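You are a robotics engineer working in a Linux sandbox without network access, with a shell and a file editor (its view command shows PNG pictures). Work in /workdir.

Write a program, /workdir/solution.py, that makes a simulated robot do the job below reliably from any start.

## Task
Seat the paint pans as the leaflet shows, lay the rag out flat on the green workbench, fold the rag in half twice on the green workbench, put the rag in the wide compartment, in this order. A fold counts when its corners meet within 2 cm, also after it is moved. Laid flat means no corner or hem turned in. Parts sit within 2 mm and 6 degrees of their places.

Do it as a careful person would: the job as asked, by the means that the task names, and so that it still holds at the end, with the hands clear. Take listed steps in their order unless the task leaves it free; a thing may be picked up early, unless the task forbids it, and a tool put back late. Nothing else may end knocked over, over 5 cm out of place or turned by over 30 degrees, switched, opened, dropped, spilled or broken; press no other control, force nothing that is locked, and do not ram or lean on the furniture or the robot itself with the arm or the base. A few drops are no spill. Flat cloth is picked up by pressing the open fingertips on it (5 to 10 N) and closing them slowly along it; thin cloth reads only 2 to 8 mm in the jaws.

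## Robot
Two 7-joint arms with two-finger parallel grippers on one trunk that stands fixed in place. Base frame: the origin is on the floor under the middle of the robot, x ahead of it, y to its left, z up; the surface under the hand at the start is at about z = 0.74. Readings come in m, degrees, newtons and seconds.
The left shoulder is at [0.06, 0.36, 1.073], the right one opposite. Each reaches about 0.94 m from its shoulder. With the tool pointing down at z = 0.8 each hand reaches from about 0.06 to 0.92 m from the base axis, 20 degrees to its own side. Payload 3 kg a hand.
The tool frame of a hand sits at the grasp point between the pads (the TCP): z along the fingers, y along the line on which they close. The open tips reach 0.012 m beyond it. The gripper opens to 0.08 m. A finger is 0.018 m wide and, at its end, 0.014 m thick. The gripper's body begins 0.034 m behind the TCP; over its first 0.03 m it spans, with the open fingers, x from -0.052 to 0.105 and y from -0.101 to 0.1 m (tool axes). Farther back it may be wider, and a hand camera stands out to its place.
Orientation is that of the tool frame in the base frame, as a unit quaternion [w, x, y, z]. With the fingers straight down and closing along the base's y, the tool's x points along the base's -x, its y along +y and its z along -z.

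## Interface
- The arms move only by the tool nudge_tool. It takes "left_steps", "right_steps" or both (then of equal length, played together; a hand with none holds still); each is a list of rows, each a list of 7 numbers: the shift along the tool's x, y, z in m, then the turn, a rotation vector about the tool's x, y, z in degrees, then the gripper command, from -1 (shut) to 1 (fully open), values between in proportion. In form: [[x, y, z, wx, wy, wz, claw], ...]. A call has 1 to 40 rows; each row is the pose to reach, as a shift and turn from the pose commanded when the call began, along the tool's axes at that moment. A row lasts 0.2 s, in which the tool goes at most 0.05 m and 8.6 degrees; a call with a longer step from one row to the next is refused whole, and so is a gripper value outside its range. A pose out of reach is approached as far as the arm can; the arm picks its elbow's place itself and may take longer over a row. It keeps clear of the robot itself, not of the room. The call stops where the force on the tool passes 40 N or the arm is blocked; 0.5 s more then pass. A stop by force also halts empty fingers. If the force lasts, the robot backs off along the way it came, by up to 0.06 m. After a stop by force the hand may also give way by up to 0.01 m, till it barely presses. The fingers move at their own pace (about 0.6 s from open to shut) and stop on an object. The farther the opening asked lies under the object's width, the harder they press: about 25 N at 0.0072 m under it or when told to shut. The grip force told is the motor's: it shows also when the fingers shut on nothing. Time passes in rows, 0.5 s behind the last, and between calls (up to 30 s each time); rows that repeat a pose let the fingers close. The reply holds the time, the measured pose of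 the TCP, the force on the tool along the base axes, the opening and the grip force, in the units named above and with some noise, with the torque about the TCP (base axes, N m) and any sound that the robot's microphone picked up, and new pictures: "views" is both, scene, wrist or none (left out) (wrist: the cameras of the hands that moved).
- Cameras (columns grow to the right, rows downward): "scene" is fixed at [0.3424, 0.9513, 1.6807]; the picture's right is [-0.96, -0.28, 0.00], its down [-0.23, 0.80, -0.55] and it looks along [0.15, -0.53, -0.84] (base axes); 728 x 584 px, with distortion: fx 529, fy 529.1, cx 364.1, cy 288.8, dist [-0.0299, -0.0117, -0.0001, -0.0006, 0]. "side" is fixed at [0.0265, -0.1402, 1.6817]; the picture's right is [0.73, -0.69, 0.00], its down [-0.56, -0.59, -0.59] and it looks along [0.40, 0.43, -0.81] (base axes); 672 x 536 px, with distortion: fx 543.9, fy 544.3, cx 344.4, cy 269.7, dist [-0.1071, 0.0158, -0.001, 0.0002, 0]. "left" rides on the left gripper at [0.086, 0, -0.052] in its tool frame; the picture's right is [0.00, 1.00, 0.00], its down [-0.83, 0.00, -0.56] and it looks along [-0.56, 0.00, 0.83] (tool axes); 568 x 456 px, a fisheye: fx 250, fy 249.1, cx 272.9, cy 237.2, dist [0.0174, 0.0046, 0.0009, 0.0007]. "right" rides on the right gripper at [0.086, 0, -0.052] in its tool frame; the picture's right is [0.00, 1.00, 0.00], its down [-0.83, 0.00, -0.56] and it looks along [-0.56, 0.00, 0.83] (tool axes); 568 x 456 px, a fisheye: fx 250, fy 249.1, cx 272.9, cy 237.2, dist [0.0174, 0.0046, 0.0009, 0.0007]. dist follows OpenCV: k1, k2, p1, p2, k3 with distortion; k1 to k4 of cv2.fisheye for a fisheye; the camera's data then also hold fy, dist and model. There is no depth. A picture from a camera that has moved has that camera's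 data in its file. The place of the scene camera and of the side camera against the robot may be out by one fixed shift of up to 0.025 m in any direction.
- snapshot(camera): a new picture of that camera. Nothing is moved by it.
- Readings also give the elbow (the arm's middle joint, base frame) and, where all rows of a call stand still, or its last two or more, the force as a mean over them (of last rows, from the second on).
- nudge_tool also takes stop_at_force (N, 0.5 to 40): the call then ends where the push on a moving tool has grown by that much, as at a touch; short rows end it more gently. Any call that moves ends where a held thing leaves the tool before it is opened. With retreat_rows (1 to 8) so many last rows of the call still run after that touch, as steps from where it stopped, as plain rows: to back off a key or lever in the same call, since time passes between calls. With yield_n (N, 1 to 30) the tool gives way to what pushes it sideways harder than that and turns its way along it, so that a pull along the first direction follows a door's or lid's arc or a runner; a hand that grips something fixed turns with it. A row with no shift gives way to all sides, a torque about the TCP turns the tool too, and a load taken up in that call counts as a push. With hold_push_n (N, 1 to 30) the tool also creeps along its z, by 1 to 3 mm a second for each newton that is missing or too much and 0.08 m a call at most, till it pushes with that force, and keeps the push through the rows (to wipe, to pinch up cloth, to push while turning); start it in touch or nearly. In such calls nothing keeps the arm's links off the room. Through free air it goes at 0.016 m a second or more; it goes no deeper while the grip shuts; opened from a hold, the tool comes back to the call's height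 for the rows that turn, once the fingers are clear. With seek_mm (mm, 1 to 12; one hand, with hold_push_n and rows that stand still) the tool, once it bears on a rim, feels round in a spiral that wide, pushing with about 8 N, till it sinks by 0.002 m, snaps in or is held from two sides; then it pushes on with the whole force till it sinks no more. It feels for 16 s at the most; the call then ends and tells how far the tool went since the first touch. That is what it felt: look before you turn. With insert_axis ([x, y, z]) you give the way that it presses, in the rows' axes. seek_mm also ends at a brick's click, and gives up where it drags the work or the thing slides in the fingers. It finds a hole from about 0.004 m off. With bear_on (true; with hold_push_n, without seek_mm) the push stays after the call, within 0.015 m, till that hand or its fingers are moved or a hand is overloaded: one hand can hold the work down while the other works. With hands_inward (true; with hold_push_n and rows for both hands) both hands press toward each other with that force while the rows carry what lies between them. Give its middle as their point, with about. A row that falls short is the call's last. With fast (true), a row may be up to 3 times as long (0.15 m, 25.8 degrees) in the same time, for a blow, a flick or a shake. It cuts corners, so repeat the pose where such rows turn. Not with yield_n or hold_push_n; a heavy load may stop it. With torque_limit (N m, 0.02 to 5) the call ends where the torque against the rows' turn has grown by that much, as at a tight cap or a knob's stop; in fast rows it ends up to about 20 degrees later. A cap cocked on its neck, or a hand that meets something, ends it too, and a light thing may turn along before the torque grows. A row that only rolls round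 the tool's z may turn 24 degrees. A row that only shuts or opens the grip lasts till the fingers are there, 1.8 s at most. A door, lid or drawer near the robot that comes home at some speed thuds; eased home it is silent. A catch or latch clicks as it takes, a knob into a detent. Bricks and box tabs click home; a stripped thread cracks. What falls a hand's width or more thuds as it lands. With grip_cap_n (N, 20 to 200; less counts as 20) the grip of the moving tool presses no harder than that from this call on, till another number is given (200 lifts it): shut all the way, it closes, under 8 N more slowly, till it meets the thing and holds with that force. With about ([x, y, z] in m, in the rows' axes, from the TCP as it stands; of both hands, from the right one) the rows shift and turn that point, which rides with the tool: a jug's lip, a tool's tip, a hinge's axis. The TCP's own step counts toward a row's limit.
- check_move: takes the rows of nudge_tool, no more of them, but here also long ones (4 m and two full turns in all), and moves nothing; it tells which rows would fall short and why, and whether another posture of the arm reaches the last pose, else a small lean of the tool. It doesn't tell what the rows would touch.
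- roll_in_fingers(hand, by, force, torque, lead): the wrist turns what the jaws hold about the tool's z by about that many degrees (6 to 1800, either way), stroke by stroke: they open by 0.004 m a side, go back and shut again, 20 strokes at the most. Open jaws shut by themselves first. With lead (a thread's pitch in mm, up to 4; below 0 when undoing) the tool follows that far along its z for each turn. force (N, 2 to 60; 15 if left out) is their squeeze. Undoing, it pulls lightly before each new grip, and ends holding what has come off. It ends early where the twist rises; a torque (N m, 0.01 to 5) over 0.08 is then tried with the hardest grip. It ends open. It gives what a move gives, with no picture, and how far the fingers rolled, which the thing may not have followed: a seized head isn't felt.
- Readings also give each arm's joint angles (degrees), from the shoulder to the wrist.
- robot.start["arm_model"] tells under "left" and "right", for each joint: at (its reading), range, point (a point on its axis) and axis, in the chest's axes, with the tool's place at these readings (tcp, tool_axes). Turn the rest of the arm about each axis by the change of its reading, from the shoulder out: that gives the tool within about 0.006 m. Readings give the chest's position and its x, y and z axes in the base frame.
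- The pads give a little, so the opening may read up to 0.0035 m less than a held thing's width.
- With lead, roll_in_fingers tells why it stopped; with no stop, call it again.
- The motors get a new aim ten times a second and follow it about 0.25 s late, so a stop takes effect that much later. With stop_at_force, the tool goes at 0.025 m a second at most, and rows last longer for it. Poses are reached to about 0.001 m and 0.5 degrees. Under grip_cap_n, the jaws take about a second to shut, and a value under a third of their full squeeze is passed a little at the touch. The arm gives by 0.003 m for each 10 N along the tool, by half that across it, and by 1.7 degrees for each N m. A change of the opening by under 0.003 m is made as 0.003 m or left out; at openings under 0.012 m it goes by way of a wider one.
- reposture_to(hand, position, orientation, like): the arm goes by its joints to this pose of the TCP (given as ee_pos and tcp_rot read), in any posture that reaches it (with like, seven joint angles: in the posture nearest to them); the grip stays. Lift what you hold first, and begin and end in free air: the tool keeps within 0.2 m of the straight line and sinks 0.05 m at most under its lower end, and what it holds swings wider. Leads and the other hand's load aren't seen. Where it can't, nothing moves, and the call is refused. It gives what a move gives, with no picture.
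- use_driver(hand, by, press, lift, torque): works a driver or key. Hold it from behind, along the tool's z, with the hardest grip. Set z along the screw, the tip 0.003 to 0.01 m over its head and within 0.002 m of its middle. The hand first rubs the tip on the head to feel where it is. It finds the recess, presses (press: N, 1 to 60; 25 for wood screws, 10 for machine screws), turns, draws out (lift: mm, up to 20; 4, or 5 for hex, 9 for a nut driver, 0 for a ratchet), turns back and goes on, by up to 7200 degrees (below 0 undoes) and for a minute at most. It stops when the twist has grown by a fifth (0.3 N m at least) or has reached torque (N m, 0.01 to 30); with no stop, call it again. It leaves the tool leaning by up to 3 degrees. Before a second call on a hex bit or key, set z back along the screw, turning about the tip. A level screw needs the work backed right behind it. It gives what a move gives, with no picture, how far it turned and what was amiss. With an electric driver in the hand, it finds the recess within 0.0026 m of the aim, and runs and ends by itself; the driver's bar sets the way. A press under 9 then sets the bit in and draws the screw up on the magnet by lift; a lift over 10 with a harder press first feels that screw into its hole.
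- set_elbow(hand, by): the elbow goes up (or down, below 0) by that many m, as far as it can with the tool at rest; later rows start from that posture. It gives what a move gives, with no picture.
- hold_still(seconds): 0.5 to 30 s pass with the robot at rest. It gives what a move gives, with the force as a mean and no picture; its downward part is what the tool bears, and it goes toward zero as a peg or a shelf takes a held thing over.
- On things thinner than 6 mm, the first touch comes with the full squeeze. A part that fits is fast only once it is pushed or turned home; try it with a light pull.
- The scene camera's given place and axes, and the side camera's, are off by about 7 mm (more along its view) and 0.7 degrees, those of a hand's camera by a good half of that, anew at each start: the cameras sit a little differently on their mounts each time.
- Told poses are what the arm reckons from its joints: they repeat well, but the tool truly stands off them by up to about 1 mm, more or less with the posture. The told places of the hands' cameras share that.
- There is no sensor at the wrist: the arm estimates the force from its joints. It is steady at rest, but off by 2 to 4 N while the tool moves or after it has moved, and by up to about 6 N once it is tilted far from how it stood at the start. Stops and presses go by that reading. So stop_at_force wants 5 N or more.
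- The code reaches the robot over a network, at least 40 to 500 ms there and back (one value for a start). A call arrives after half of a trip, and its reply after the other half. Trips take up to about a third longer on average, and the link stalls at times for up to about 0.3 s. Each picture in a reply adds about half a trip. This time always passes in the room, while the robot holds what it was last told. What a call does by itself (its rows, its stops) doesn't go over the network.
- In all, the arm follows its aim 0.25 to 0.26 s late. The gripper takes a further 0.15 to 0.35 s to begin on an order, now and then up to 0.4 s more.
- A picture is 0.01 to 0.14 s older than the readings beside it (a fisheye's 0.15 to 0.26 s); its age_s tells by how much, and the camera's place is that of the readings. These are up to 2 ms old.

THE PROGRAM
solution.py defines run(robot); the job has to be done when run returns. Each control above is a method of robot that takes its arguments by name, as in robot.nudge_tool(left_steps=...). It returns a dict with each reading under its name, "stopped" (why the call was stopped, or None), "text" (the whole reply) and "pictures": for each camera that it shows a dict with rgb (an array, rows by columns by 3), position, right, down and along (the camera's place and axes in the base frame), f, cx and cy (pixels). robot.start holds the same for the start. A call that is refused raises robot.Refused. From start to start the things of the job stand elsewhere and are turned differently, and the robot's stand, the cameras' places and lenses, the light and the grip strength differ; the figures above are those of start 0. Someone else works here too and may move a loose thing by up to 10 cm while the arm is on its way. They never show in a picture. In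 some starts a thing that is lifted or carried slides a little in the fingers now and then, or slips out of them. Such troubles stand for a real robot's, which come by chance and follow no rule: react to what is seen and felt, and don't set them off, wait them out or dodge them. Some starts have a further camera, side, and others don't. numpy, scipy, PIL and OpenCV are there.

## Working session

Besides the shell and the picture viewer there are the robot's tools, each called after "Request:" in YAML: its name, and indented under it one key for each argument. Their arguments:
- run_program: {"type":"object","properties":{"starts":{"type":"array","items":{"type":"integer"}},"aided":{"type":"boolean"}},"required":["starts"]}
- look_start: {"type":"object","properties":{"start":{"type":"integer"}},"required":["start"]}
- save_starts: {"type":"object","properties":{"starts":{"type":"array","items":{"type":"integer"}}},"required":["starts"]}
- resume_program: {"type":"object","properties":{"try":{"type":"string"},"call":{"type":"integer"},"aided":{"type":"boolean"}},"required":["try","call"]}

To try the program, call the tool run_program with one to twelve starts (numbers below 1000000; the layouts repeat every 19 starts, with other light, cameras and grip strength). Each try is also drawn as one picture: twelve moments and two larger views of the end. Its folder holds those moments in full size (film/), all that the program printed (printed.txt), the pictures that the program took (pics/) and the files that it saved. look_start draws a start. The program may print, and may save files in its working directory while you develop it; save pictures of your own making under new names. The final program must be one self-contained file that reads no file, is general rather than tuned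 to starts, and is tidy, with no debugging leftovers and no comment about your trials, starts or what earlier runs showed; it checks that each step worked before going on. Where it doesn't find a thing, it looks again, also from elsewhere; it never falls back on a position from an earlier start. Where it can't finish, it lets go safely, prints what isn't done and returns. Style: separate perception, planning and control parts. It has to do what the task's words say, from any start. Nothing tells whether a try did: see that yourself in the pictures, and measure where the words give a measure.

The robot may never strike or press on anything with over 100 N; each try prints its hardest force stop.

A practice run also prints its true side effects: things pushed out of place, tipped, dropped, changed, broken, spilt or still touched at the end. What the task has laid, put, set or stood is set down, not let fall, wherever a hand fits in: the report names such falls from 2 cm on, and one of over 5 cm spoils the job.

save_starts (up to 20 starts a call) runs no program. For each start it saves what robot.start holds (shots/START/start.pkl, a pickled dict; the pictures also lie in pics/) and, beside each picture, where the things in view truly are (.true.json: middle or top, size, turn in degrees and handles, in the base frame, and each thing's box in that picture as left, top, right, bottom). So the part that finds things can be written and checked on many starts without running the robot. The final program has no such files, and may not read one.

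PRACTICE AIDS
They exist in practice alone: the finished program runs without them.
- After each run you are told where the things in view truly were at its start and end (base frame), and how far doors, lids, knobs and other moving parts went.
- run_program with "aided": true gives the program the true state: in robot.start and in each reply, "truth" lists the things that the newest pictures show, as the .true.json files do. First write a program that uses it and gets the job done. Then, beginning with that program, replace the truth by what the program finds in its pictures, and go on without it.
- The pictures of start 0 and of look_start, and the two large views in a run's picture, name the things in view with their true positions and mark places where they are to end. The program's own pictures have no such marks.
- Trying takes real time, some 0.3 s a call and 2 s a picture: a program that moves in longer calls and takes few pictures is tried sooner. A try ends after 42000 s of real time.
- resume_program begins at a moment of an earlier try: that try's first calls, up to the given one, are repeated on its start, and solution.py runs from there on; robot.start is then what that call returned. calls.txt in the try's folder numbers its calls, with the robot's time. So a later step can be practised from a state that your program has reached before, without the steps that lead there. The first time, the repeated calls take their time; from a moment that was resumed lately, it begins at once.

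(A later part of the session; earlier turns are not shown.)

```bash
cd /workdir && cat src/h_plan_rag.py src/i_plan_fold.py
```

```text
# ======================================================================================
# Planning: the rag
# ======================================================================================

# Ways of laying hanging cloth down. Each station: advance, height of the TCP over the bench, lean.
# They set out shallowly, so that the lower end is drawn along and does not tuck under.
HEM_LAY = ((-0.235, 0.32, 27), (-0.225, 0.295, 27), (-0.125, 0.26, 18), (-0.025, 0.16, 9), (0.105, 0.05, 0), (0.115, 0.02, 0))
LONG_LAY = ((-0.235, 0.385, 29), (-0.225, 0.36, 29), (-0.105, 0.265, 18), (-0.015, 0.17, 9), (0.105, 0.05, 0), (0.115, 0.02, 0))
# The way of fingers that press a corner down: inset, height.
TAMPING = ((0.036, 0.05), (0.036, 0.012), (0.015, 0.001))
SETBACK = 0.022
CORNER_SLACK = 0.008


def overhead(point, height, yaw=0.0):
    """The pose whose camera looks straight down on a point, with the fingers out of the way."""
    pose = Pose(np.zeros(3), yaw, 16 * toward(yaw), MAX_OPENING)
    return pose.shifted(point + UP * height - pose.frame.to_base(CAMERA_PLACE))


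def easiest_yaw(hand, offset):
    """The yaw in the middle of the wrist's range, for a hand at this offset from its shoulder."""
    return heading(offset) - 45 * SIDES[hand]


def within_reach(hand, shoulder, pose, period=360.0):
    """The pose with its yaw in the wrist's range, or None if the arm can't take it."""
    offset = (pose.position - shoulder)[:2]
    easiest = easiest_yaw(hand, offset)
    yaw = wrapped(pose.yaw, easiest, period)
    return replace(pose, yaw=yaw) if abs(yaw - easiest) < 148 and 0.365 < length(offset) < 0.8 else None


def hands_apart(poses):
    """The gap between the bodies of the two grippers."""
    left, right = poses.values()
    return min(float(Block(a.frame, (-0.052, -0.101, -0.1), (0.105, 0.101, -0.034)).distance(
        b.frame.to_base(hand_points(MAX_OPENING))).min()) for a, b in ((left, right), (right, left)))


@dataclass(frozen=True)
class Hold:
    """Both hands facing each other across a middle. At angle 0 the left one is on the +y side.

    The splay leans them apart; the lean tips both along the direction of the angle.
    """
    middle: np.ndarray
    angle: float
    half: float
    splay: float = 0.0
    lean: float = 0.0

    @staticmethod
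    def of(poses):
        left, right = poses["left"], poses["right"]
        line = (left.position - right.position)[:2]
        return Hold((left.position + right.position) / 2, wrapped(heading(line) - 90), length(line) / 2, float(left.lean @ unit(line)))

    def poses(self, opening=None):
        forward = toward(self.angle)
        across = square_to(forward)
        return {hand: Pose(self.middle + at_height(side * self.half * across, 0.0), self.angle - 90 * side,
                           self.lean * forward + side * self.splay * across, opening)
                for hand, side in (("left", 1), ("right", -1))}

    def at(self, z):
        return replace(self, middle=at_height(self.middle, z))

    def swung_to(self, other):
        """The holds on the way to another one, close enough to keep the hands' distance."""
        count = 1 + int(abs(other.angle - self.angle) / 12)
        return [replace(other, middle=self.middle + (other.middle - self.middle) * share,
                        angle=self.angle + (other.angle - self.angle) * share) for share in np.arange(1, count + 1) / count]

    def laying(self, stations, way, bench):
        """The holds that lay the cloth from here, forward if way is 1 and backward if it is -1."""
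        return [replace(self, middle=at_height(self.middle[:2] + way * advance * toward(self.angle), bench + height),
                        lean=way * lean) for advance, height, lean in stations]


def paths_of(holds, opening=None):
    return {hand: [hold.poses(opening)[hand] for hold in holds] for hand in ("left", "right")}


@dataclass(frozen=True)
class Pinch:
    """Where one hand or both take the rag, and on which side of them its free edge lies."""
    poses: dict
    outward: np.ndarray
    score: float
    is_hem: bool = False


def hem_pose(corner, other, z):
    """The pose that takes a corner closing across the side that leads toward the other one."""
    along = max(corner.sides, key=lambda side: side @ (other.point - corner.point))
    inward = square_to(along) * np.sign(square_to(along) @ corner.inward)
    setback = max(SETBACK, 0.005 + 0.048 / np.tan(np.radians(np.clip(corner.angle, 45, 89))))
    return Pose(at_height(corner.point + setback * along + 0.029 * inward, z), heading(along), opening=0.043), inward


def end_pose(cloth, corner, along, z):
    """The pose nearest to a jutting end that has both fingers on the cloth, closing across a line."""
    across = square_to(along)
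    pads = np.array([a * along + b * across for a in (-0.012, 0.0, 0.012) for b in (-0.028, -0.018, 0.018, 0.028)])
    steps = sorted(product(np.arange(0.022, 0.09, 0.003), np.arange(-0.045, 0.046, 0.003)), key=length)
    spots = corner.point + np.array(steps) @ np.array([along, across])
    on_cloth = cloth.grid.read(cloth.mask, spots[:, None] + pads).min(1) > 0.5
    return Pose(at_height(spots[on_cloth.argmax()], z), heading(along), opening=0.046) if on_cloth.any() else None


def is_under_forearm(poses, shoulders):
    """Whether the left hand stands where the right arm has to pass low over it."""
    if len(poses) < 2:
        return False
    arm = unit((poses["right"].position - shoulders["right"])[:2])
    offset = (poses["left"].position - poses["right"].position)[:2]
    return offset @ arm < -0.06 and offset @ square_to(arm) < 0.175


def paired(left, right, shoulders):
    """The two poses fitted to the arms, leaning apart if they must, or None."""
    line = (left.position - right.position)[:2]
    if line[1] < 0.08 and length(line) < 0.215:
        return None
    for splay in (0.0, 12.0):
        poses = {hand: within_reach(hand, shoulders[hand], replace(pose, lean=side * splay * unit(line)))
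                 for hand, pose, side in (("left", left, 1), ("right", right, -1))}
        if None not in poses.values() and hands_apart(poses) > 0.015:
            return poses
    return None


def hem_pinch(left, right, shoulders, z):
    """The way to take two corners as the ends of one hem, or None."""
    span, angle = length(left.point - right.point), wrapped(heading(left.point - right.point) - 90)
    if not 0.17 < span < RAG_SIDE + 0.03 or abs(angle) > 100:
        return None
    (left_pose, left_in), (right_pose, right_in) = hem_pose(left, right, z), hem_pose(right, left, z)
    poses = paired(left_pose, right_pose, shoulders)
    if poses is None:
        return None
    askew = np.array([wrapped(left_pose.yaw - angle + 90), wrapped(right_pose.yaw - angle - 90)])
    fit = np.exp(-(askew @ askew) / 55 ** 2 - (max(0.0, RAG_SIDE - 0.012 - span) / 0.11) ** 2 - (angle / 300) ** 2)
    fit *= 1.0 if left_in @ right_in > 0 else 0.3
    return Pinch(poses, -unit(left_in + right_in), float(fit * np.sqrt((left.trust + 0.06) * (right.trust + 0.06))), True)


def stretch_pinch(cloth, left, right, shoulders, z):
    """The way to take any two ends of the rag and stretch it between them, or None."""
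    line, span = unit(left.point - right.point), length(left.point - right.point)
    angle = wrapped(heading(line) - 90)
    if span < 0.14 or abs(angle) > 100 or left.inward @ line > -0.2 or right.inward @ line < 0.2:
        return None
    ends = end_pose(cloth, left, unit(left.inward - 2 * line), z), end_pose(cloth, right, unit(right.inward + 2 * line), z)
    poses = None if None in ends else paired(*ends, shoulders)
    if poses is None:
        return None
    aside = (cloth.outline - left.point) @ square_to(line)
    outward = square_to(line) * (1 if aside.max() < -aside.min() else -1)
    is_long_fold = span > RAG_SIDE + 0.03 and min(aside.max(), -aside.min()) < 0.06
    worth = min(span, RAG_SIDE) / RAG_SIDE * ((left.trust + 0.15) * (right.trust + 0.15)) ** 0.25
    return Pinch(poses, outward, float(0.25 * worth * np.exp(-(angle / 200) ** 2) * (0.3 if is_long_fold else 1.0)))


def lone_pinches(pose, outward, shoulders, score):
    """The ways in which one hand can take this pose."""
    reached = {hand: pose and within_reach(hand, shoulder, pose, period=180) for hand, shoulder in shoulders.items()}
    return [Pinch({hand: pose}, outward, score) for hand, pose in reached.items() if pose]


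def inner_pose(cloth, corner, z):
    """The pose well inside a corner, where the fingers take only the top layer, or None if it is off the cloth."""
    spot = corner.point + 0.075 * corner.inward
    is_inside = cloth.grid.read(cloth.mask, spot[None])[0] > 0.5 and cloth.gaps([spot])[0] > 0.025
    return Pose(at_height(spot, z), heading(corner.inward) + 90, opening=0.043) if is_inside else None


class Progress:
    """What the work of opening the rag has come to so far."""

    def __init__(self):
        self.drawn = np.zeros(2)
        self.sizes = []
        self.missed = []

    def stalled(self, cloth):
        """How many lays in a row have set out from a rag about as open as this."""
        return sum(1 for _ in takewhile(lambda size: abs(size - cloth.size) < 0.06 * RAG_SIDE ** 2, reversed(self.sizes)))

    def note_lay(self, cloth, pinch, drawn):
        self.sizes = self.sizes + [cloth.size] if len(pinch.poses) == 2 else []
        self.drawn, self.missed = drawn, []


def plan_opening(cloth, progress, shoulders, obstacles, z):
    """The pinch most likely to open the rag further: by a hem if one shows, else by two ends.

    Of like hems the one is preferred that hung free the last time, since that lands clean.
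    Places where the fingers have just missed the cloth are shunned. A rag that stays doubled
    is lifted by its top layer alone, so that the others fall away.
    """
    stalled = progress.stalled(cloth)

    def merit(pinch):
        value = pinch.score * (1 - min(0.85, 0.15 + 0.22 * stalled) * (pinch.outward @ progress.drawn))
        for hand, pose in pinch.poses.items():
            reach = length((pose.position - shoulders[hand])[:2])
            value *= np.exp(-(max(0.0, reach - 0.75, 0.41 - reach) / 0.06) ** 2)
            value *= 0.35 ** sum(length(pose.position - place) < 0.02 for place in progress.missed)
        return value * (0.4 if is_under_forearm(pinch.poses, shoulders) else 1.0)

    def has_room(pinch):
        return all(cloth.area.holds(pose.position, 0.03) and clearance(pose, obstacles) > 0.005 for pose in pinch.poses.values())

    corners, pinches = cloth.corners(), []
    for corner in corners:
        pinches += lone_pinches(end_pose(cloth, corner, corner.inward, z), -corner.inward, shoulders, 0.01 * (1 + corner.trust))
        if stalled >= 3 and cloth.size < 0.75 * RAG_SIDE ** 2:
            pinches += lone_pinches(inner_pose(cloth, corner, z), -corner.inward, shoulders, 3 * (0.3 + corner.trust))
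    for left, right in permutations(corners, 2):
        pinches += [hem_pinch(left, right, shoulders, z), stretch_pinch(cloth, left, right, shoulders, z)]
    return max(filter(has_room, filter(None, pinches)), key=merit, default=None)


def plan_lone_lay(hand, pinch, shoulder, home):
    """The poses that draw the rag out aslant over its home from one hand, free edge first."""
    forward, taken = toward(home.yaw - 40), pinch.poses[hand]
    side = 1 if pinch.outward @ toward(taken.yaw + 90) > 0 else -1
    yaw = wrapped(heading(forward) - 90 * side, easiest_yaw(hand, home.origin - shoulder))
    return [Pose(home.origin + at_height(advance * forward, height), yaw, lean * forward) for advance, height, lean in LONG_LAY], forward


def side_lengths(corners):
    return np.linalg.norm(np.roll(corners, 1, axis=0) - corners, axis=1)


def skew(corners):
    """By how much the diagonals differ."""
    return float(np.ptp(np.linalg.norm(corners[:2] - corners[2:], axis=1)))


def is_open(cloth):
    """Whether the rag lies in one layer, though its corners and hems may stand up or be turned in."""
    box = cloth.box()
    return cloth.size > 0.94 * RAG_SIDE ** 2 and abs(side_lengths(box) - RAG_SIDE).max() < 0.014 and cloth.gaps(box).max() < 0.034


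def is_whole(cloth):
    """Whether the rag has its whole size and straight sides."""
    quad = cloth.quad()
    hems = np.concatenate([quad + share * (np.roll(quad, 1, axis=0) - quad) for share in np.linspace(0.1, 0.9, 40)])
    return (cloth.size > 0.97 * RAG_SIDE ** 2 and side_lengths(quad).min() > RAG_SIDE - 0.016 and skew(quad) < 0.015
            and cloth.gaps(hems).max() < 0.012)


def is_flat(cloth):
    """Whether the rag is whole and has sharp corners, so that nothing is turned in."""
    return is_whole(cloth) and cloth.gaps(cloth.quad()).max() < CORNER_SLACK


def turned_corners(cloth, slack):
    """Of a rag that lies open but for its corners: where the faulty ones belong, and how far the outline is from there."""
    if not is_open(cloth) or cloth.size < 0.96 * RAG_SIDE ** 2:
        return []
    box = cloth.box()
    gaps = cloth.gaps(box)
    faulty = (gaps > slack + 0.007) | (cloth.gaps(cloth.quad()) >= slack)
    return list(zip(box[faulty], gaps[faulty]))


def plan_tamp(corner, inward, shoulders, z):
    """The hand that best reaches a corner, and the poses in which its shut fingers come over it from inside."""
    hand = min(shoulders, key=lambda hand: abs(length(corner - shoulders[hand][:2]) - 0.6))
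    yaw = wrapped(heading(inward), -20.0 * SIDES[hand], 90)
    return hand, [Pose(at_height(corner + inset * inward, z + rise), yaw, opening=0.0) for inset, rise in TAMPING]


# ======================================================================================
# Planning: sliding, folding and stowing the rag
# ======================================================================================

# The first fold hangs the rag by its middle line and lays it down: advance, height, lean.
FOLD_LAY = ((-0.24, 0.192, 15), (-0.228, 0.172, 15), (-0.09, 0.148, 5), (-0.04, 0.12, 5), (0.02, 0.06, 10), (0.07, 0.03, 20))
# The second fold turns one end over like a page: share of the way, height, outward lean.
FOLD_ARC = ((0.04, 0.03, 30), (0.25, 0.075, 15), (0.5, 0.09, 0), (0.75, 0.065, -15), (0.92, 0.03, -25), (1.0, 0.016, -25))
# The folded rag hangs by its four corners and is laid along a diagonal of the compartment.
STOW_LAY = ((-0.146, 0.25, 15), (-0.136, 0.205, 15), (-0.046, 0.165, 25), (0.024, 0.09, 30), (0.061, 0.046, 30))
# Where the under fingertip holds cloth that juts over the bench's edge: inward, height.
EDGE_HOLD = (-0.006, 0.002)
RELEASE = ((0.005, 0.0, 0.02), (0.015, 0.002, 0.03), (0.02, 0.005, 0.03), (0.05, 0.03, 0.03))  # advance, rise, opening
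RELEASE_CREEP = 0.006
HALF_SIDE, HALF_DIAGONAL = RAG_SIDE / 2, RAG_SIDE / np.sqrt(2)
SLIDE_OPENING = 0.07
STRIP_JUT, PAD_JUT = 0.028, 0.038
# The top half of the first fold comes out this much too long; the strip is taken this far toward its open side.
FOLD_EXCESS, STRIP_OFFSET = 0.005, 0.012


@dataclass(frozen=True)
class Slide:
    """A move of cloth over the bench under pressing fingers: a pivot goes to a goal, and all turns about it."""
    poses: dict
    pivot: np.ndarray
    goal: np.ndarray
    turn: float

    def path(self, pose):
        """The poses, a short step apart, of a hand that sets out from this one."""
        shift = at_height(self.goal - self.pivot, 0.0)
        radius = max(length((start.position - self.pivot)[:2]) for start in self.poses.values())
        count = 1 + int(max((length(shift) + radius * np.radians(abs(self.turn))) / 0.008, abs(self.turn) / 5))
        return [replace(pose, position=self.pivot + share * shift + turned(UP * share * self.turn) @ (pose.position - self.pivot),
                        yaw=pose.yaw + share * self.turn) for share in np.arange(1, count + 1) / count]


@dataclass(frozen=True)
class EdgeGrasp:
    """A grasp of cloth that juts over the bench's edge, with one finger under it and one over it.

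    Its frame lies on the edge, with y along the cloth. The hand leans outward, and by its swing along the edge.
    """
    hand: str
    frame: Frame
    lean: float = 35.0
    swing: float = 0.0

    def pose(self, inward, height, lean, opening=None):
        """The pose with the tip of the under finger at this place."""
        pose = Pose(np.zeros(3), self.frame.yaw, (self.frame.axes @ [self.swing, -lean, 0.0])[:2], opening)
        _, closing, along = pose.frame.axes.T
        return pose.shifted(self.frame.to_base([0.0, inward, height]) - TIP_REACH * along + closing * (opening or 0.002) / 2)

    def way_in(self):
        """The poses that take the under finger round the edge, as deep as the other one allows."""
        depth = 0.01 - MAX_OPENING * np.sin(np.radians(self.lean))
        places = ((-0.048, 0.05), (-0.048, depth), (-0.014, depth), (-0.01, -0.01), EDGE_HOLD)
        return [self.pose(*place, self.lean, MAX_OPENING) for place in places]

    def closing(self):
        """The poses that shut the fingers while the under one stands still."""
        return [self.pose(*EDGE_HOLD, self.lean, opening) for opening in (*np.linspace(0.072, 0.014, 8), 0.0, 0.0)]

    def arc(self, far_end, span):
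        """The poses that bring the held end of a strip of this span onto its far end, which lies so far inward."""
        start = EDGE_HOLD[0]
        way = 2 * (far_end - start) - span - RELEASE_CREEP
        return [self.pose(start + share * way, height, lean) for share, height, lean in FOLD_ARC]


def has_shape(cloth, long, short, slack):
    """Whether the rag's outline is a rectangle with these sides, so that its layers lie true on each other."""
    quad = cloth.quad()
    misfit = abs(np.sort(side_lengths(quad)) - [short, short, long, long]).max()
    return misfit < slack and skew(quad) < 0.015 and cloth.size > 0.92 * long * short


def plan_corner_slide(middle, corner, jut, edge, z):
    """The next turn of the open rag toward having this corner jut over the edge, and whether it is the last."""
    middle = at_height(middle, z)
    angle = wrapped(heading(corner - middle[:2]) + 90, edge.yaw)
    if abs(angle - edge.yaw) < 60:
        goal = edge.to_base([0.0, length(corner - middle[:2]) - jut, 0.0])
        return Slide(Hold(middle, angle, 0.145).poses(SLIDE_OPENING), middle, goal, edge.yaw - angle), True
    way = np.sign(edge.yaw - angle)
    start = wrapped(angle, edge.yaw - 15 * way, 90)
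    goal = edge.to_base([0.03, HALF_DIAGONAL + 0.02, 0.0])
    return Slide(Hold(middle, start, 0.145).poses(SLIDE_OPENING), middle, goal, edge.yaw + 45 * way - start), False


def plan_corner_draw(jut, edge, z):
    """The pose of shut fingers that guard a jutting corner, and the slide that draws it through under them."""
    guard = Pose(at_height(edge.to_base([0.0, 0.007, 0.0]), z), edge.yaw + 90, opening=0.0)
    pull = Pose(at_height(edge.to_base([0.0, 2 * HALF_DIAGONAL - jut - 0.065, 0.0]), z), edge.yaw - 90, opening=0.045)
    return guard, Slide({"left": pull}, pull.position, pull.position + (jut + 0.022) * edge.axes[:, 1], 0.0)


def plan_first_fold(cloth, drawn, z):
    """The hold on the ends of the line along which the rag is halved, and the way to lay it: 1 forward, -1 backward.

    The hem that was last held comes to lie underneath.
    """
    quad = cloth.quad()
    middles = (quad + np.roll(quad, 1, axis=0)) / 2
    holds = [Hold(at_height((a + b) / 2, z), wrapped(heading(a - b) - 90, 0.0, 180), length(a - b) / 2 - SETBACK)
             for a, b in (middles[::2], middles[1::2])]
    hold = min(holds, key=lambda hold: abs(hold.angle))
    way = -1 if drawn @ toward(hold.angle) < 0 else 1
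    return replace(hold, middle=hold.middle - at_height(way * FOLD_EXCESS / 2 * toward(hold.angle), 0.0)), way


def strip_line(strip, way, edge):
    """The frame at the far end of the once folded rag, on the line along which it is taken."""
    frame = strip.frame(edge.yaw)
    return frame.moved([-STRIP_OFFSET * way, strip.reach(frame), 0.0])


def plan_strip_slide(line, way, edge, z):
    """The slide that lets the near end of the strip jut over the edge, or None if it does."""
    goal = edge.to_base([0.0, RAG_SIDE - STRIP_JUT, 0.0])
    off = edge.to_local(line.to_base([0.0, -RAG_SIDE, 0.0])) + [0.0, STRIP_JUT, 0.0]
    if abs(off[0]) < 0.015 and abs(off[1]) < 0.007 and abs(line.yaw - edge.yaw) < 4:
        return None
    hold = Hold(at_height(line.to_base([STRIP_OFFSET * way, -HALF_SIDE, 0.0]), z), line.yaw, 0.095)
    return Slide(hold.poses(SLIDE_OPENING), line.origin, goal, edge.yaw - line.yaw)


def on_edge(frame, edge):
    """The frame moved along its y to where it meets the edge."""
    return frame.moved([0.0, -edge.to_local(frame.origin)[1] / (frame.axes[:, 1] @ edge.axes[:, 1]), 0.0])


def pad_diagonal(pad, corner_heading):
    """The frame in the middle of the twice folded rag whose y points away from its four corners."""
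    return pad.frame(corner_heading + 45).moved(np.zeros(3), UP * 45)


def plan_pad_slide(diagonal, edge, shoulder, z):
    """The slide that lets the four corners jut over the edge, or None if they do."""
    goal, turn = edge.to_base([0.0, HALF_DIAGONAL / 2 - PAD_JUT, 0.0]), wrapped(edge.yaw - diagonal.yaw)
    off = edge.to_local(diagonal.origin) - edge.to_local(goal)
    if abs(off[0]) < 0.015 and abs(off[1]) < 0.006 and abs(turn) < 6:
        return None
    yaw = wrapped(diagonal.yaw + 45, heading(goal - shoulder) - 45 - turn / 2, 90)
    return Slide({"left": Pose(at_height(diagonal.origin, z), yaw, opening=SLIDE_OPENING)}, diagonal.origin, goal, turn)


def plan_corner_grasp(frame, shoulder):
    """The left hand's grasp of the four corners, leaning outward as far as its arm reaches."""
    grasps = [EdgeGrasp("left", frame, lean, swing) for lean, swing in ((35, -10), (33, -13), (30, -15), (27, -15))]
    return next((grasp for grasp in grasps if length(grasp.way_in()[1].backed(WRIST_LENGTH).position - shoulder) < 0.79), grasps[-1])


def compartment(tray):
    return Area(tray.moved(COMPARTMENT_MIDDLE), -COMPARTMENT_HALF, COMPARTMENT_HALF)


def plan_stow(tray):
    """The poses that lay the hanging pad into the compartment, toward the corner nearest the left arm."""
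    line = compartment(tray).frame.moved(np.zeros(3), UP * 135)
    return [Pose(line.to_base([advance, 0.0, height]), line.yaw - 270, lean * toward(line.yaw)) for advance, height, lean in STOW_LAY]


def fetching_spots(tray):
    """Places in the box where both fingers can close on level ground: in the wide compartment, and along the rows of pans."""
    floor = [tray.to_base(COMPARTMENT_MIDDLE + [x, y, 0.0]) for x, y in product(np.linspace(-0.05, 0.05, 5), repeat=2)]
    return floor + [seat_frame(tray, well).origin for well in (1, 2, 3, 6, 7, 8)]
```

```bash
cd /workdir && cat src/k_arms.py src/n_rag.py
```

```text
# ======================================================================================
# Control: the arms
# ======================================================================================

class Arms:
    """Moves the hands through poses and keeps the latest readings."""

    ROW_SHIFT, ROW_TURN, CALL_ROWS, CALL_TURN = 0.045, 8.0, 40, 150.0

    def __init__(self, robot):
        self.robot = robot
        self.reading = robot.start
        self.yaws = {"left": 0.0, "right": 0.0}
        self.openings = {hand: min(self.width(hand), MAX_OPENING) for hand in self.yaws}
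        self.mounts = {hand: Mount() for hand in self.yaws}
        chest = Frame(np.array(robot.start["chest position"]), np.array(robot.start["chest axes"]).T)
        self.shoulders = {hand: chest.to_base(robot.start["arm_model"][hand]["point"][0]) for hand in self.yaws}

    def pose(self, hand):
        w, x, y, z = self.reading[hand + "_tcp_rot"]
        frame = Frame(np.array(self.reading[hand + "_ee_pos"], float), Rotation.from_quat([x, y, z, w]).as_matrix())
        return Pose.of(frame, self.yaws[hand])

    def width(self, hand):
        return self.reading[hand + "_gripper_width"]

    def look(self, hand):
        return View(self.robot.snapshot(camera=hand)["pictures"][hand], self.mounts[hand])

    def is_at(self, hand, pose, distance=0.006, angle=3.0):
        now = self.pose(hand)
        return length(now.position - pose.position) < distance and self._angle(now, pose) < angle

    def go(self, hand, *path, **options):
        return self.follow({hand: path}, **options)

    def follow(self, paths, step=ROW_SHIFT, rest=0, **options):
        """Takes each hand along its poses, all in step, then rests for so many rows.

        Gives False if the robot stopped on the way or fell short of it.
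        """
        hands = list(paths)
        stations = list(zip(*paths.values()))
        stations += stations[-1:] * rest
        while stations:
            starts = [self.pose(hand) for hand in hands]
            rows = self._rows(starts, stations, step)
            turns = [max(map(self._angle, starts, row)) for row in rows[:self.CALL_ROWS]]
            count = next((k for k, turn in enumerate(turns) if turn > self.CALL_TURN), len(turns))
            steps = {hand + "_steps": [self._encode(hand, start, row[k]) for row in rows[:count]]
                     for k, (hand, start) in enumerate(zip(hands, starts))}
            self.reading = self.robot.nudge_tool(**steps, **options)
            for hand, start, end in zip(hands, starts, rows[count - 1]):
                self.yaws[hand] = (start.yaw + end.yaw) / 2
                self.yaws[hand] = self.pose(hand).yaw
            short = any(length(self.pose(hand).position - end.position) > 0.03 for hand, end in zip(hands, rows[count - 1]))
            if self.reading["stopped"] or short:
                return False
            stations = rows[count:]
        return True

    def grip(self, hands, opening, rows=2, **options):
        """Sets the opening while the hands stand still."""
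        return self.follow({hand: [self.pose(hand).opened(opening)] * rows for hand in hands}, **options)

    def slide(self, hand, position, **options):
        """Shifts a hand without turning it, which is the most exact way to move it."""
        return self.go(hand, replace(self.pose(hand), position=position), **options)

    def is_wound(self, hand):
        """Whether the shoulder or the forearm has twisted far round."""
        joints = self.reading[hand + "_joint angles"]
        return abs(joints[2]) > 85 or abs(joints[4]) > 110

    def unwind(self, hand, pose):
        """Goes by the joints to a pose in free air, with the elbow up and the arm untwisted."""
        now = self.pose(hand)
        self.go(hand, now.shifted(at_height(0.3 * (pose.position - now.position), 0.0)).at(pose.position[2]))
        mirror = 1 if hand == "left" else -1
        azimuth = heading(pose.position - self.shoulders[hand])
        x, y, z, w = map(float, Rotation.from_matrix(pose.frame.axes).as_quat())
        like = [-mirror * azimuth, 5.0, 0.0, 140.0, 0.0, 35.0, float(mirror * (pose.yaw - azimuth))]
        try:
            self.reading = self.robot.reposture_to(hand=hand, position=[*map(float, pose.position)],
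                                                   orientation=[w, x, y, z], like=like)
        except self.robot.Refused:
            return
        self.yaws[hand] = pose.yaw

    def _rows(self, starts, stations, step):
        rows = []
        for ends in stations:
            count = max(max(length(b.position - a.position) / step, self._sweep(a, b) / self.ROW_TURN)
                        for a, b in zip(starts, ends))
            count = max(1, int(np.ceil(count - 1e-6)))
            rows += [[a.blend(b, k / count) for a, b in zip(starts, ends)] for k in range(1, count + 1)]
            starts = ends
        return rows

    def _encode(self, hand, start, pose):
        if pose.opening is not None:
            self.openings[hand] = float(np.clip(pose.opening, 0.0, MAX_OPENING))
        change = start.frame.inverse().carrying(pose.frame)
        turn = Rotation.from_matrix(change.axes).as_rotvec(degrees=True)
        return [*map(float, change.origin), *map(float, turn), 2 * self.openings[hand] / MAX_OPENING - 1]

    @staticmethod
    def _sweep(a, b):
        """No less than the angle through which a hand turns on its way between two poses."""
        leaning = np.radians(max(length(a.lean), length(b.lean)))
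        bend, twist = length(np.subtract(b.lean, a.lean)), abs(b.yaw - a.yaw)
        return float(np.sqrt(bend ** 2 + twist ** 2 + bend * twist * leaning))

    @staticmethod
    def _angle(a, b):
        return float(np.degrees(Rotation.from_matrix(a.frame.axes.T @ b.frame.axes).magnitude()))


# ======================================================================================
# Control: seeing and handling the rag
# ======================================================================================

class RagHands:
    """The looks, moves and grips of which the work on the rag is made."""

    SAFE_HEIGHT = 0.15
    LEAST_HOLD = 0.0008
    PUSH, GRIP = 7, 60

    def __init__(self, arms, board):
        self.arms, self.board = arms, board
        self.obstacles = [Block(board, *pair) for pair in (BOARD, BOX, LEAFLET)]
        self.bench = None
        self.home = None
        self.spot = None

    # Moving and looking.

    def travel(self, goals):
        """Takes empty hands to their poses by way of a height that clears the rag."""
        paths, safe = {}, self.board.origin[2] + BENCH_LEVEL + self.SAFE_HEIGHT
        for hand, goal in goals.items():
            if self.arms.is_wound(hand):
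                self.arms.unwind(hand, self.aside(hand))
            now = self.arms.pose(hand)
            paths[hand] = [now.at(max(now.position[2], safe)), goal.at(max(goal.position[2], safe)), goal]
        self.arms.follow(paths, rest=2)
        return all(self.arms.is_at(hand, goal) for hand, goal in goals.items())

    def wide_holds(self, poses):
        """The holds that swing both hands, well apart and facing each other, from square on to over these poses."""
        near = Hold.of(poses)
        wide = replace(near, half=max(near.half, 0.125), splay=0.0).at(self.bench.z + self.SAFE_HEIGHT)
        square = replace(wide, angle=wide.angle - np.sign(wide.angle) * max(0.0, abs(wide.angle) - 20))
        return [square] + square.swung_to(wide)

    def approach(self, poses):
        """Brings one hand or both to just over their poses. Tells whether they got there."""
        hovers = {hand: pose.shifted(UP * 0.07) for hand, pose in poses.items()}
        if len(poses) == 1:
            self.make_room(*poses)
            return self.travel(hovers)
        holds = self.wide_holds(poses)
        if self.travel(holds[0].poses(poses["left"].opening)):
            self.arms.follow({hand: path + [hovers[hand]] for hand, path in paths_of(holds).items()}, rest=2)
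        return all(self.arms.is_at(hand, hover) for hand, hover in hovers.items())

    def part_hands(self):
        """Swings hands that stand one behind the other back to their own sides."""
        poses = {hand: self.arms.pose(hand) for hand in self.arms.shoulders}
        if (poses["left"].position - poses["right"].position)[1] < 0.22:
            self.arms.follow(paths_of(self.wide_holds(poses)[::-1]))

    def aside(self, hand, distance=0.36):
        """A pose in which a hand is out of the other's way and out of its pictures."""
        return Pose(self.board.to_base([-0.1, BOARD[0][1] - 0.25 + distance * SIDES[hand], 0.26]), -30.0 * SIDES[hand])

    def is_aside(self, hand):
        beyond = self.arms.pose(hand).position - self.aside(hand).position
        return beyond[1] * SIDES[hand] > -0.03 and beyond[2] > -0.03

    def make_room(self, hand):
        """Takes the other hand out of this one's way."""
        for other in set(SIDES) - {hand}:
            if not self.is_aside(other):
                self.travel({other: self.aside(other).opened(0.05)})

    def view_from(self, pose):
        self.travel({"left": pose} if self.is_aside("right") else {"left": pose, "right": self.aside("right")})
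        return self.arms.look("left")

    def over(self, point, height=0.4):
        """The pose, within the left arm's reach, that best looks down on a point."""
        pose = overhead(point, height)
        offset = at_height(pose.position - self.arms.shoulders["left"], 0.0)
        return pose.shifted(-max(0.0, length(offset) - 0.69) * unit(offset))

    def locate_bench(self):
        """Finds the free part of the bench, and on it the home for the rag, in easy reach of both arms."""
        for x in (-0.08, 0.05, -0.15):
            view = self.view_from(self.over(self.board.to_base([x, BOARD[0][1] - 0.25, BENCH_LEVEL]), 0.42))
            self.bench = find_bench(view, self.board)
            if self.bench is not None:
                shoulder = self.bench.frame.to_local(self.arms.shoulders["left"])
                self.home = self.spot = self.bench.place(max(shoulder[0] + 0.525, self.bench.low[0] + 0.24), self.bench.low[1] + 0.21)
                return
        raise Unfinished("the free part of the workbench was not found")

    def look(self, layers=1, height=0.4):
        """Sees the whole rag from straight above."""
        elsewhere = iter(([0.0, 0.04, 0.0], [-0.14, 0.04, 0.0], [0.14, 0.04, 0.0]) * 2)
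        for _ in range(6):
            pose = self.over(self.spot, height)
            cloth = Cloth(self.view_from(pose), self.bench, layers)
            if cloth.outline is None:
                self.spot, height = self.home + next(elsewhere), 0.44
                continue
            self.spot = at_height(cloth.middle, self.bench.z)
            if length(self.over(self.spot, height).position - pose.position) < (0.02 if cloth.cut_off else 0.06):
                return cloth
        raise Unfinished("the rag was not found on the workbench")

    # Handling.

    def holding(self):
        return [hand for hand, opening in self.arms.openings.items() if opening == 0 and self.arms.width(hand) > self.LEAST_HOLD]

    def touch_height(self, layers=1):
        """The height of the TCP at which the fingertips are just clear of so many layers."""
        return self.bench.z + TIP_REACH + 0.006 + layers * PRESSED_LAYER

    def press(self, poses):
        """Sets the fingertips on the cloth. Tells whether the hands got there."""
        if not self.approach(poses):
            return False
        self.arms.follow({hand: [pose.shifted(UP * 0.006)] for hand, pose in poses.items()}, step=0.022)
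        self.arms.grip(poses, None, rows=9, hold_push_n=self.PUSH)
        return True

    def tamp(self, corners, middle, layers=1):
        """Presses corners down, so that one that stands up is laid outward."""
        plans = [plan_tamp(corner, unit(middle - corner), self.arms.shoulders, self.touch_height(layers)) for corner in corners]
        for hand, path in sorted(plans, key=lambda plan: plan[0]):
            self.make_room(hand)
            if self.travel({hand: path[0]}):
                self.arms.go(hand, *path[1:], step=0.013)
                self.arms.grip([hand], None, rows=6, hold_push_n=self.PUSH)

    def pinch(self, poses):
        """Presses the open fingers on the cloth and shuts them. Tells whether all hands hold it."""
        if not self.press(poses):
            return False
        self.arms.grip(poses, 0.0, hold_push_n=self.PUSH, grip_cap_n=self.GRIP)
        return set(self.holding()) == set(poses)

    def slide(self, slide):
        """Moves the cloth over the bench under the fingertips, which keeps its layers together."""
        arms = self.arms
        if self.press(slide.poses):
            arms.follow({hand: slide.path(arms.pose(hand)) for hand in slide.poses}, rest=1, hold_push_n=self.PUSH)
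        self.rise(slide.poses, 0.07)
        self.part_hands()

    def take(self, grasp, layers):
        """Grips cloth that juts over the edge. Tells whether all its layers are in the fingers, and backs out if not."""
        arms, hand, way_in = self.arms, grasp.hand, grasp.way_in()
        if not self.travel({hand: way_in[0]}):
            return False
        if arms.go(hand, *way_in[1:3], step=0.012, rest=1) and arms.go(hand, *way_in[3:], step=0.007, rest=1):
            arms.go(hand, *grasp.closing(), rest=2, grip_cap_n=self.GRIP)
            arms.grip([hand], 0.0, rows=4)
            if arms.width(hand) > (layers - 0.5) * SQUEEZED_LAYER:
                return True
            arms.go(hand, *grasp.closing()[-3::-1])
        arms.go(hand, *way_in[::-1], step=0.012)
        return False

    def carry(self, paths, **options):
        """Follows the paths with the rag. Tells whether all hands still hold it."""
        self.arms.follow(paths, **options)
        return set(paths) <= set(self.holding())

    def rise(self, hands, height):
        return self.carry({hand: [self.arms.pose(hand).shifted(UP * height)] for hand in hands}, step=0.025)

    def spread(self, hands, forward, opening=0.05, onward=0.02):
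        """Lets go on the bench so that the fingers smooth their pleat out toward the free edge."""
        arms = self.arms
        arms.grip(hands, None, rows=6, hold_push_n=5)
        strokes = [(width / 2, width) for width in np.linspace(0.012, opening, round(opening / 0.006))] + [(opening / 2 + onward, opening)]
        arms.follow({hand: [arms.pose(hand).shifted(at_height(forward * advance, 0.0)).opened(width)
                            for advance, width in strokes] for hand in hands}, step=0.008, rest=2, hold_push_n=5)
        self.rise(hands, 0.08)

    def release(self, hands, forward):
        """Opens the fingers a little while drawing them off the cloth, whose held edge then drops flat."""
        self.arms.follow({hand: [self.arms.pose(hand).shifted(at_height(advance * forward, rise)).opened(opening)
                                 for advance, rise, opening in RELEASE] for hand in hands}, step=0.01)
        self.rise(hands, 0.07)

    def let_go(self):
        """Lowers what the hands still hold onto the bench, opens them and takes them clear."""
        arms, hands = self.arms, list(self.arms.shoulders)
        lowered = {hand: [arms.pose(hand).at(min(arms.pose(hand).position[2], self.bench.z + 0.05))] for hand in self.holding()}
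        if lowered:
            arms.follow(lowered, step=0.02)
        arms.grip(hands, 0.05)
        self.rise(hands, 0.06)
        self.part_hands()
```

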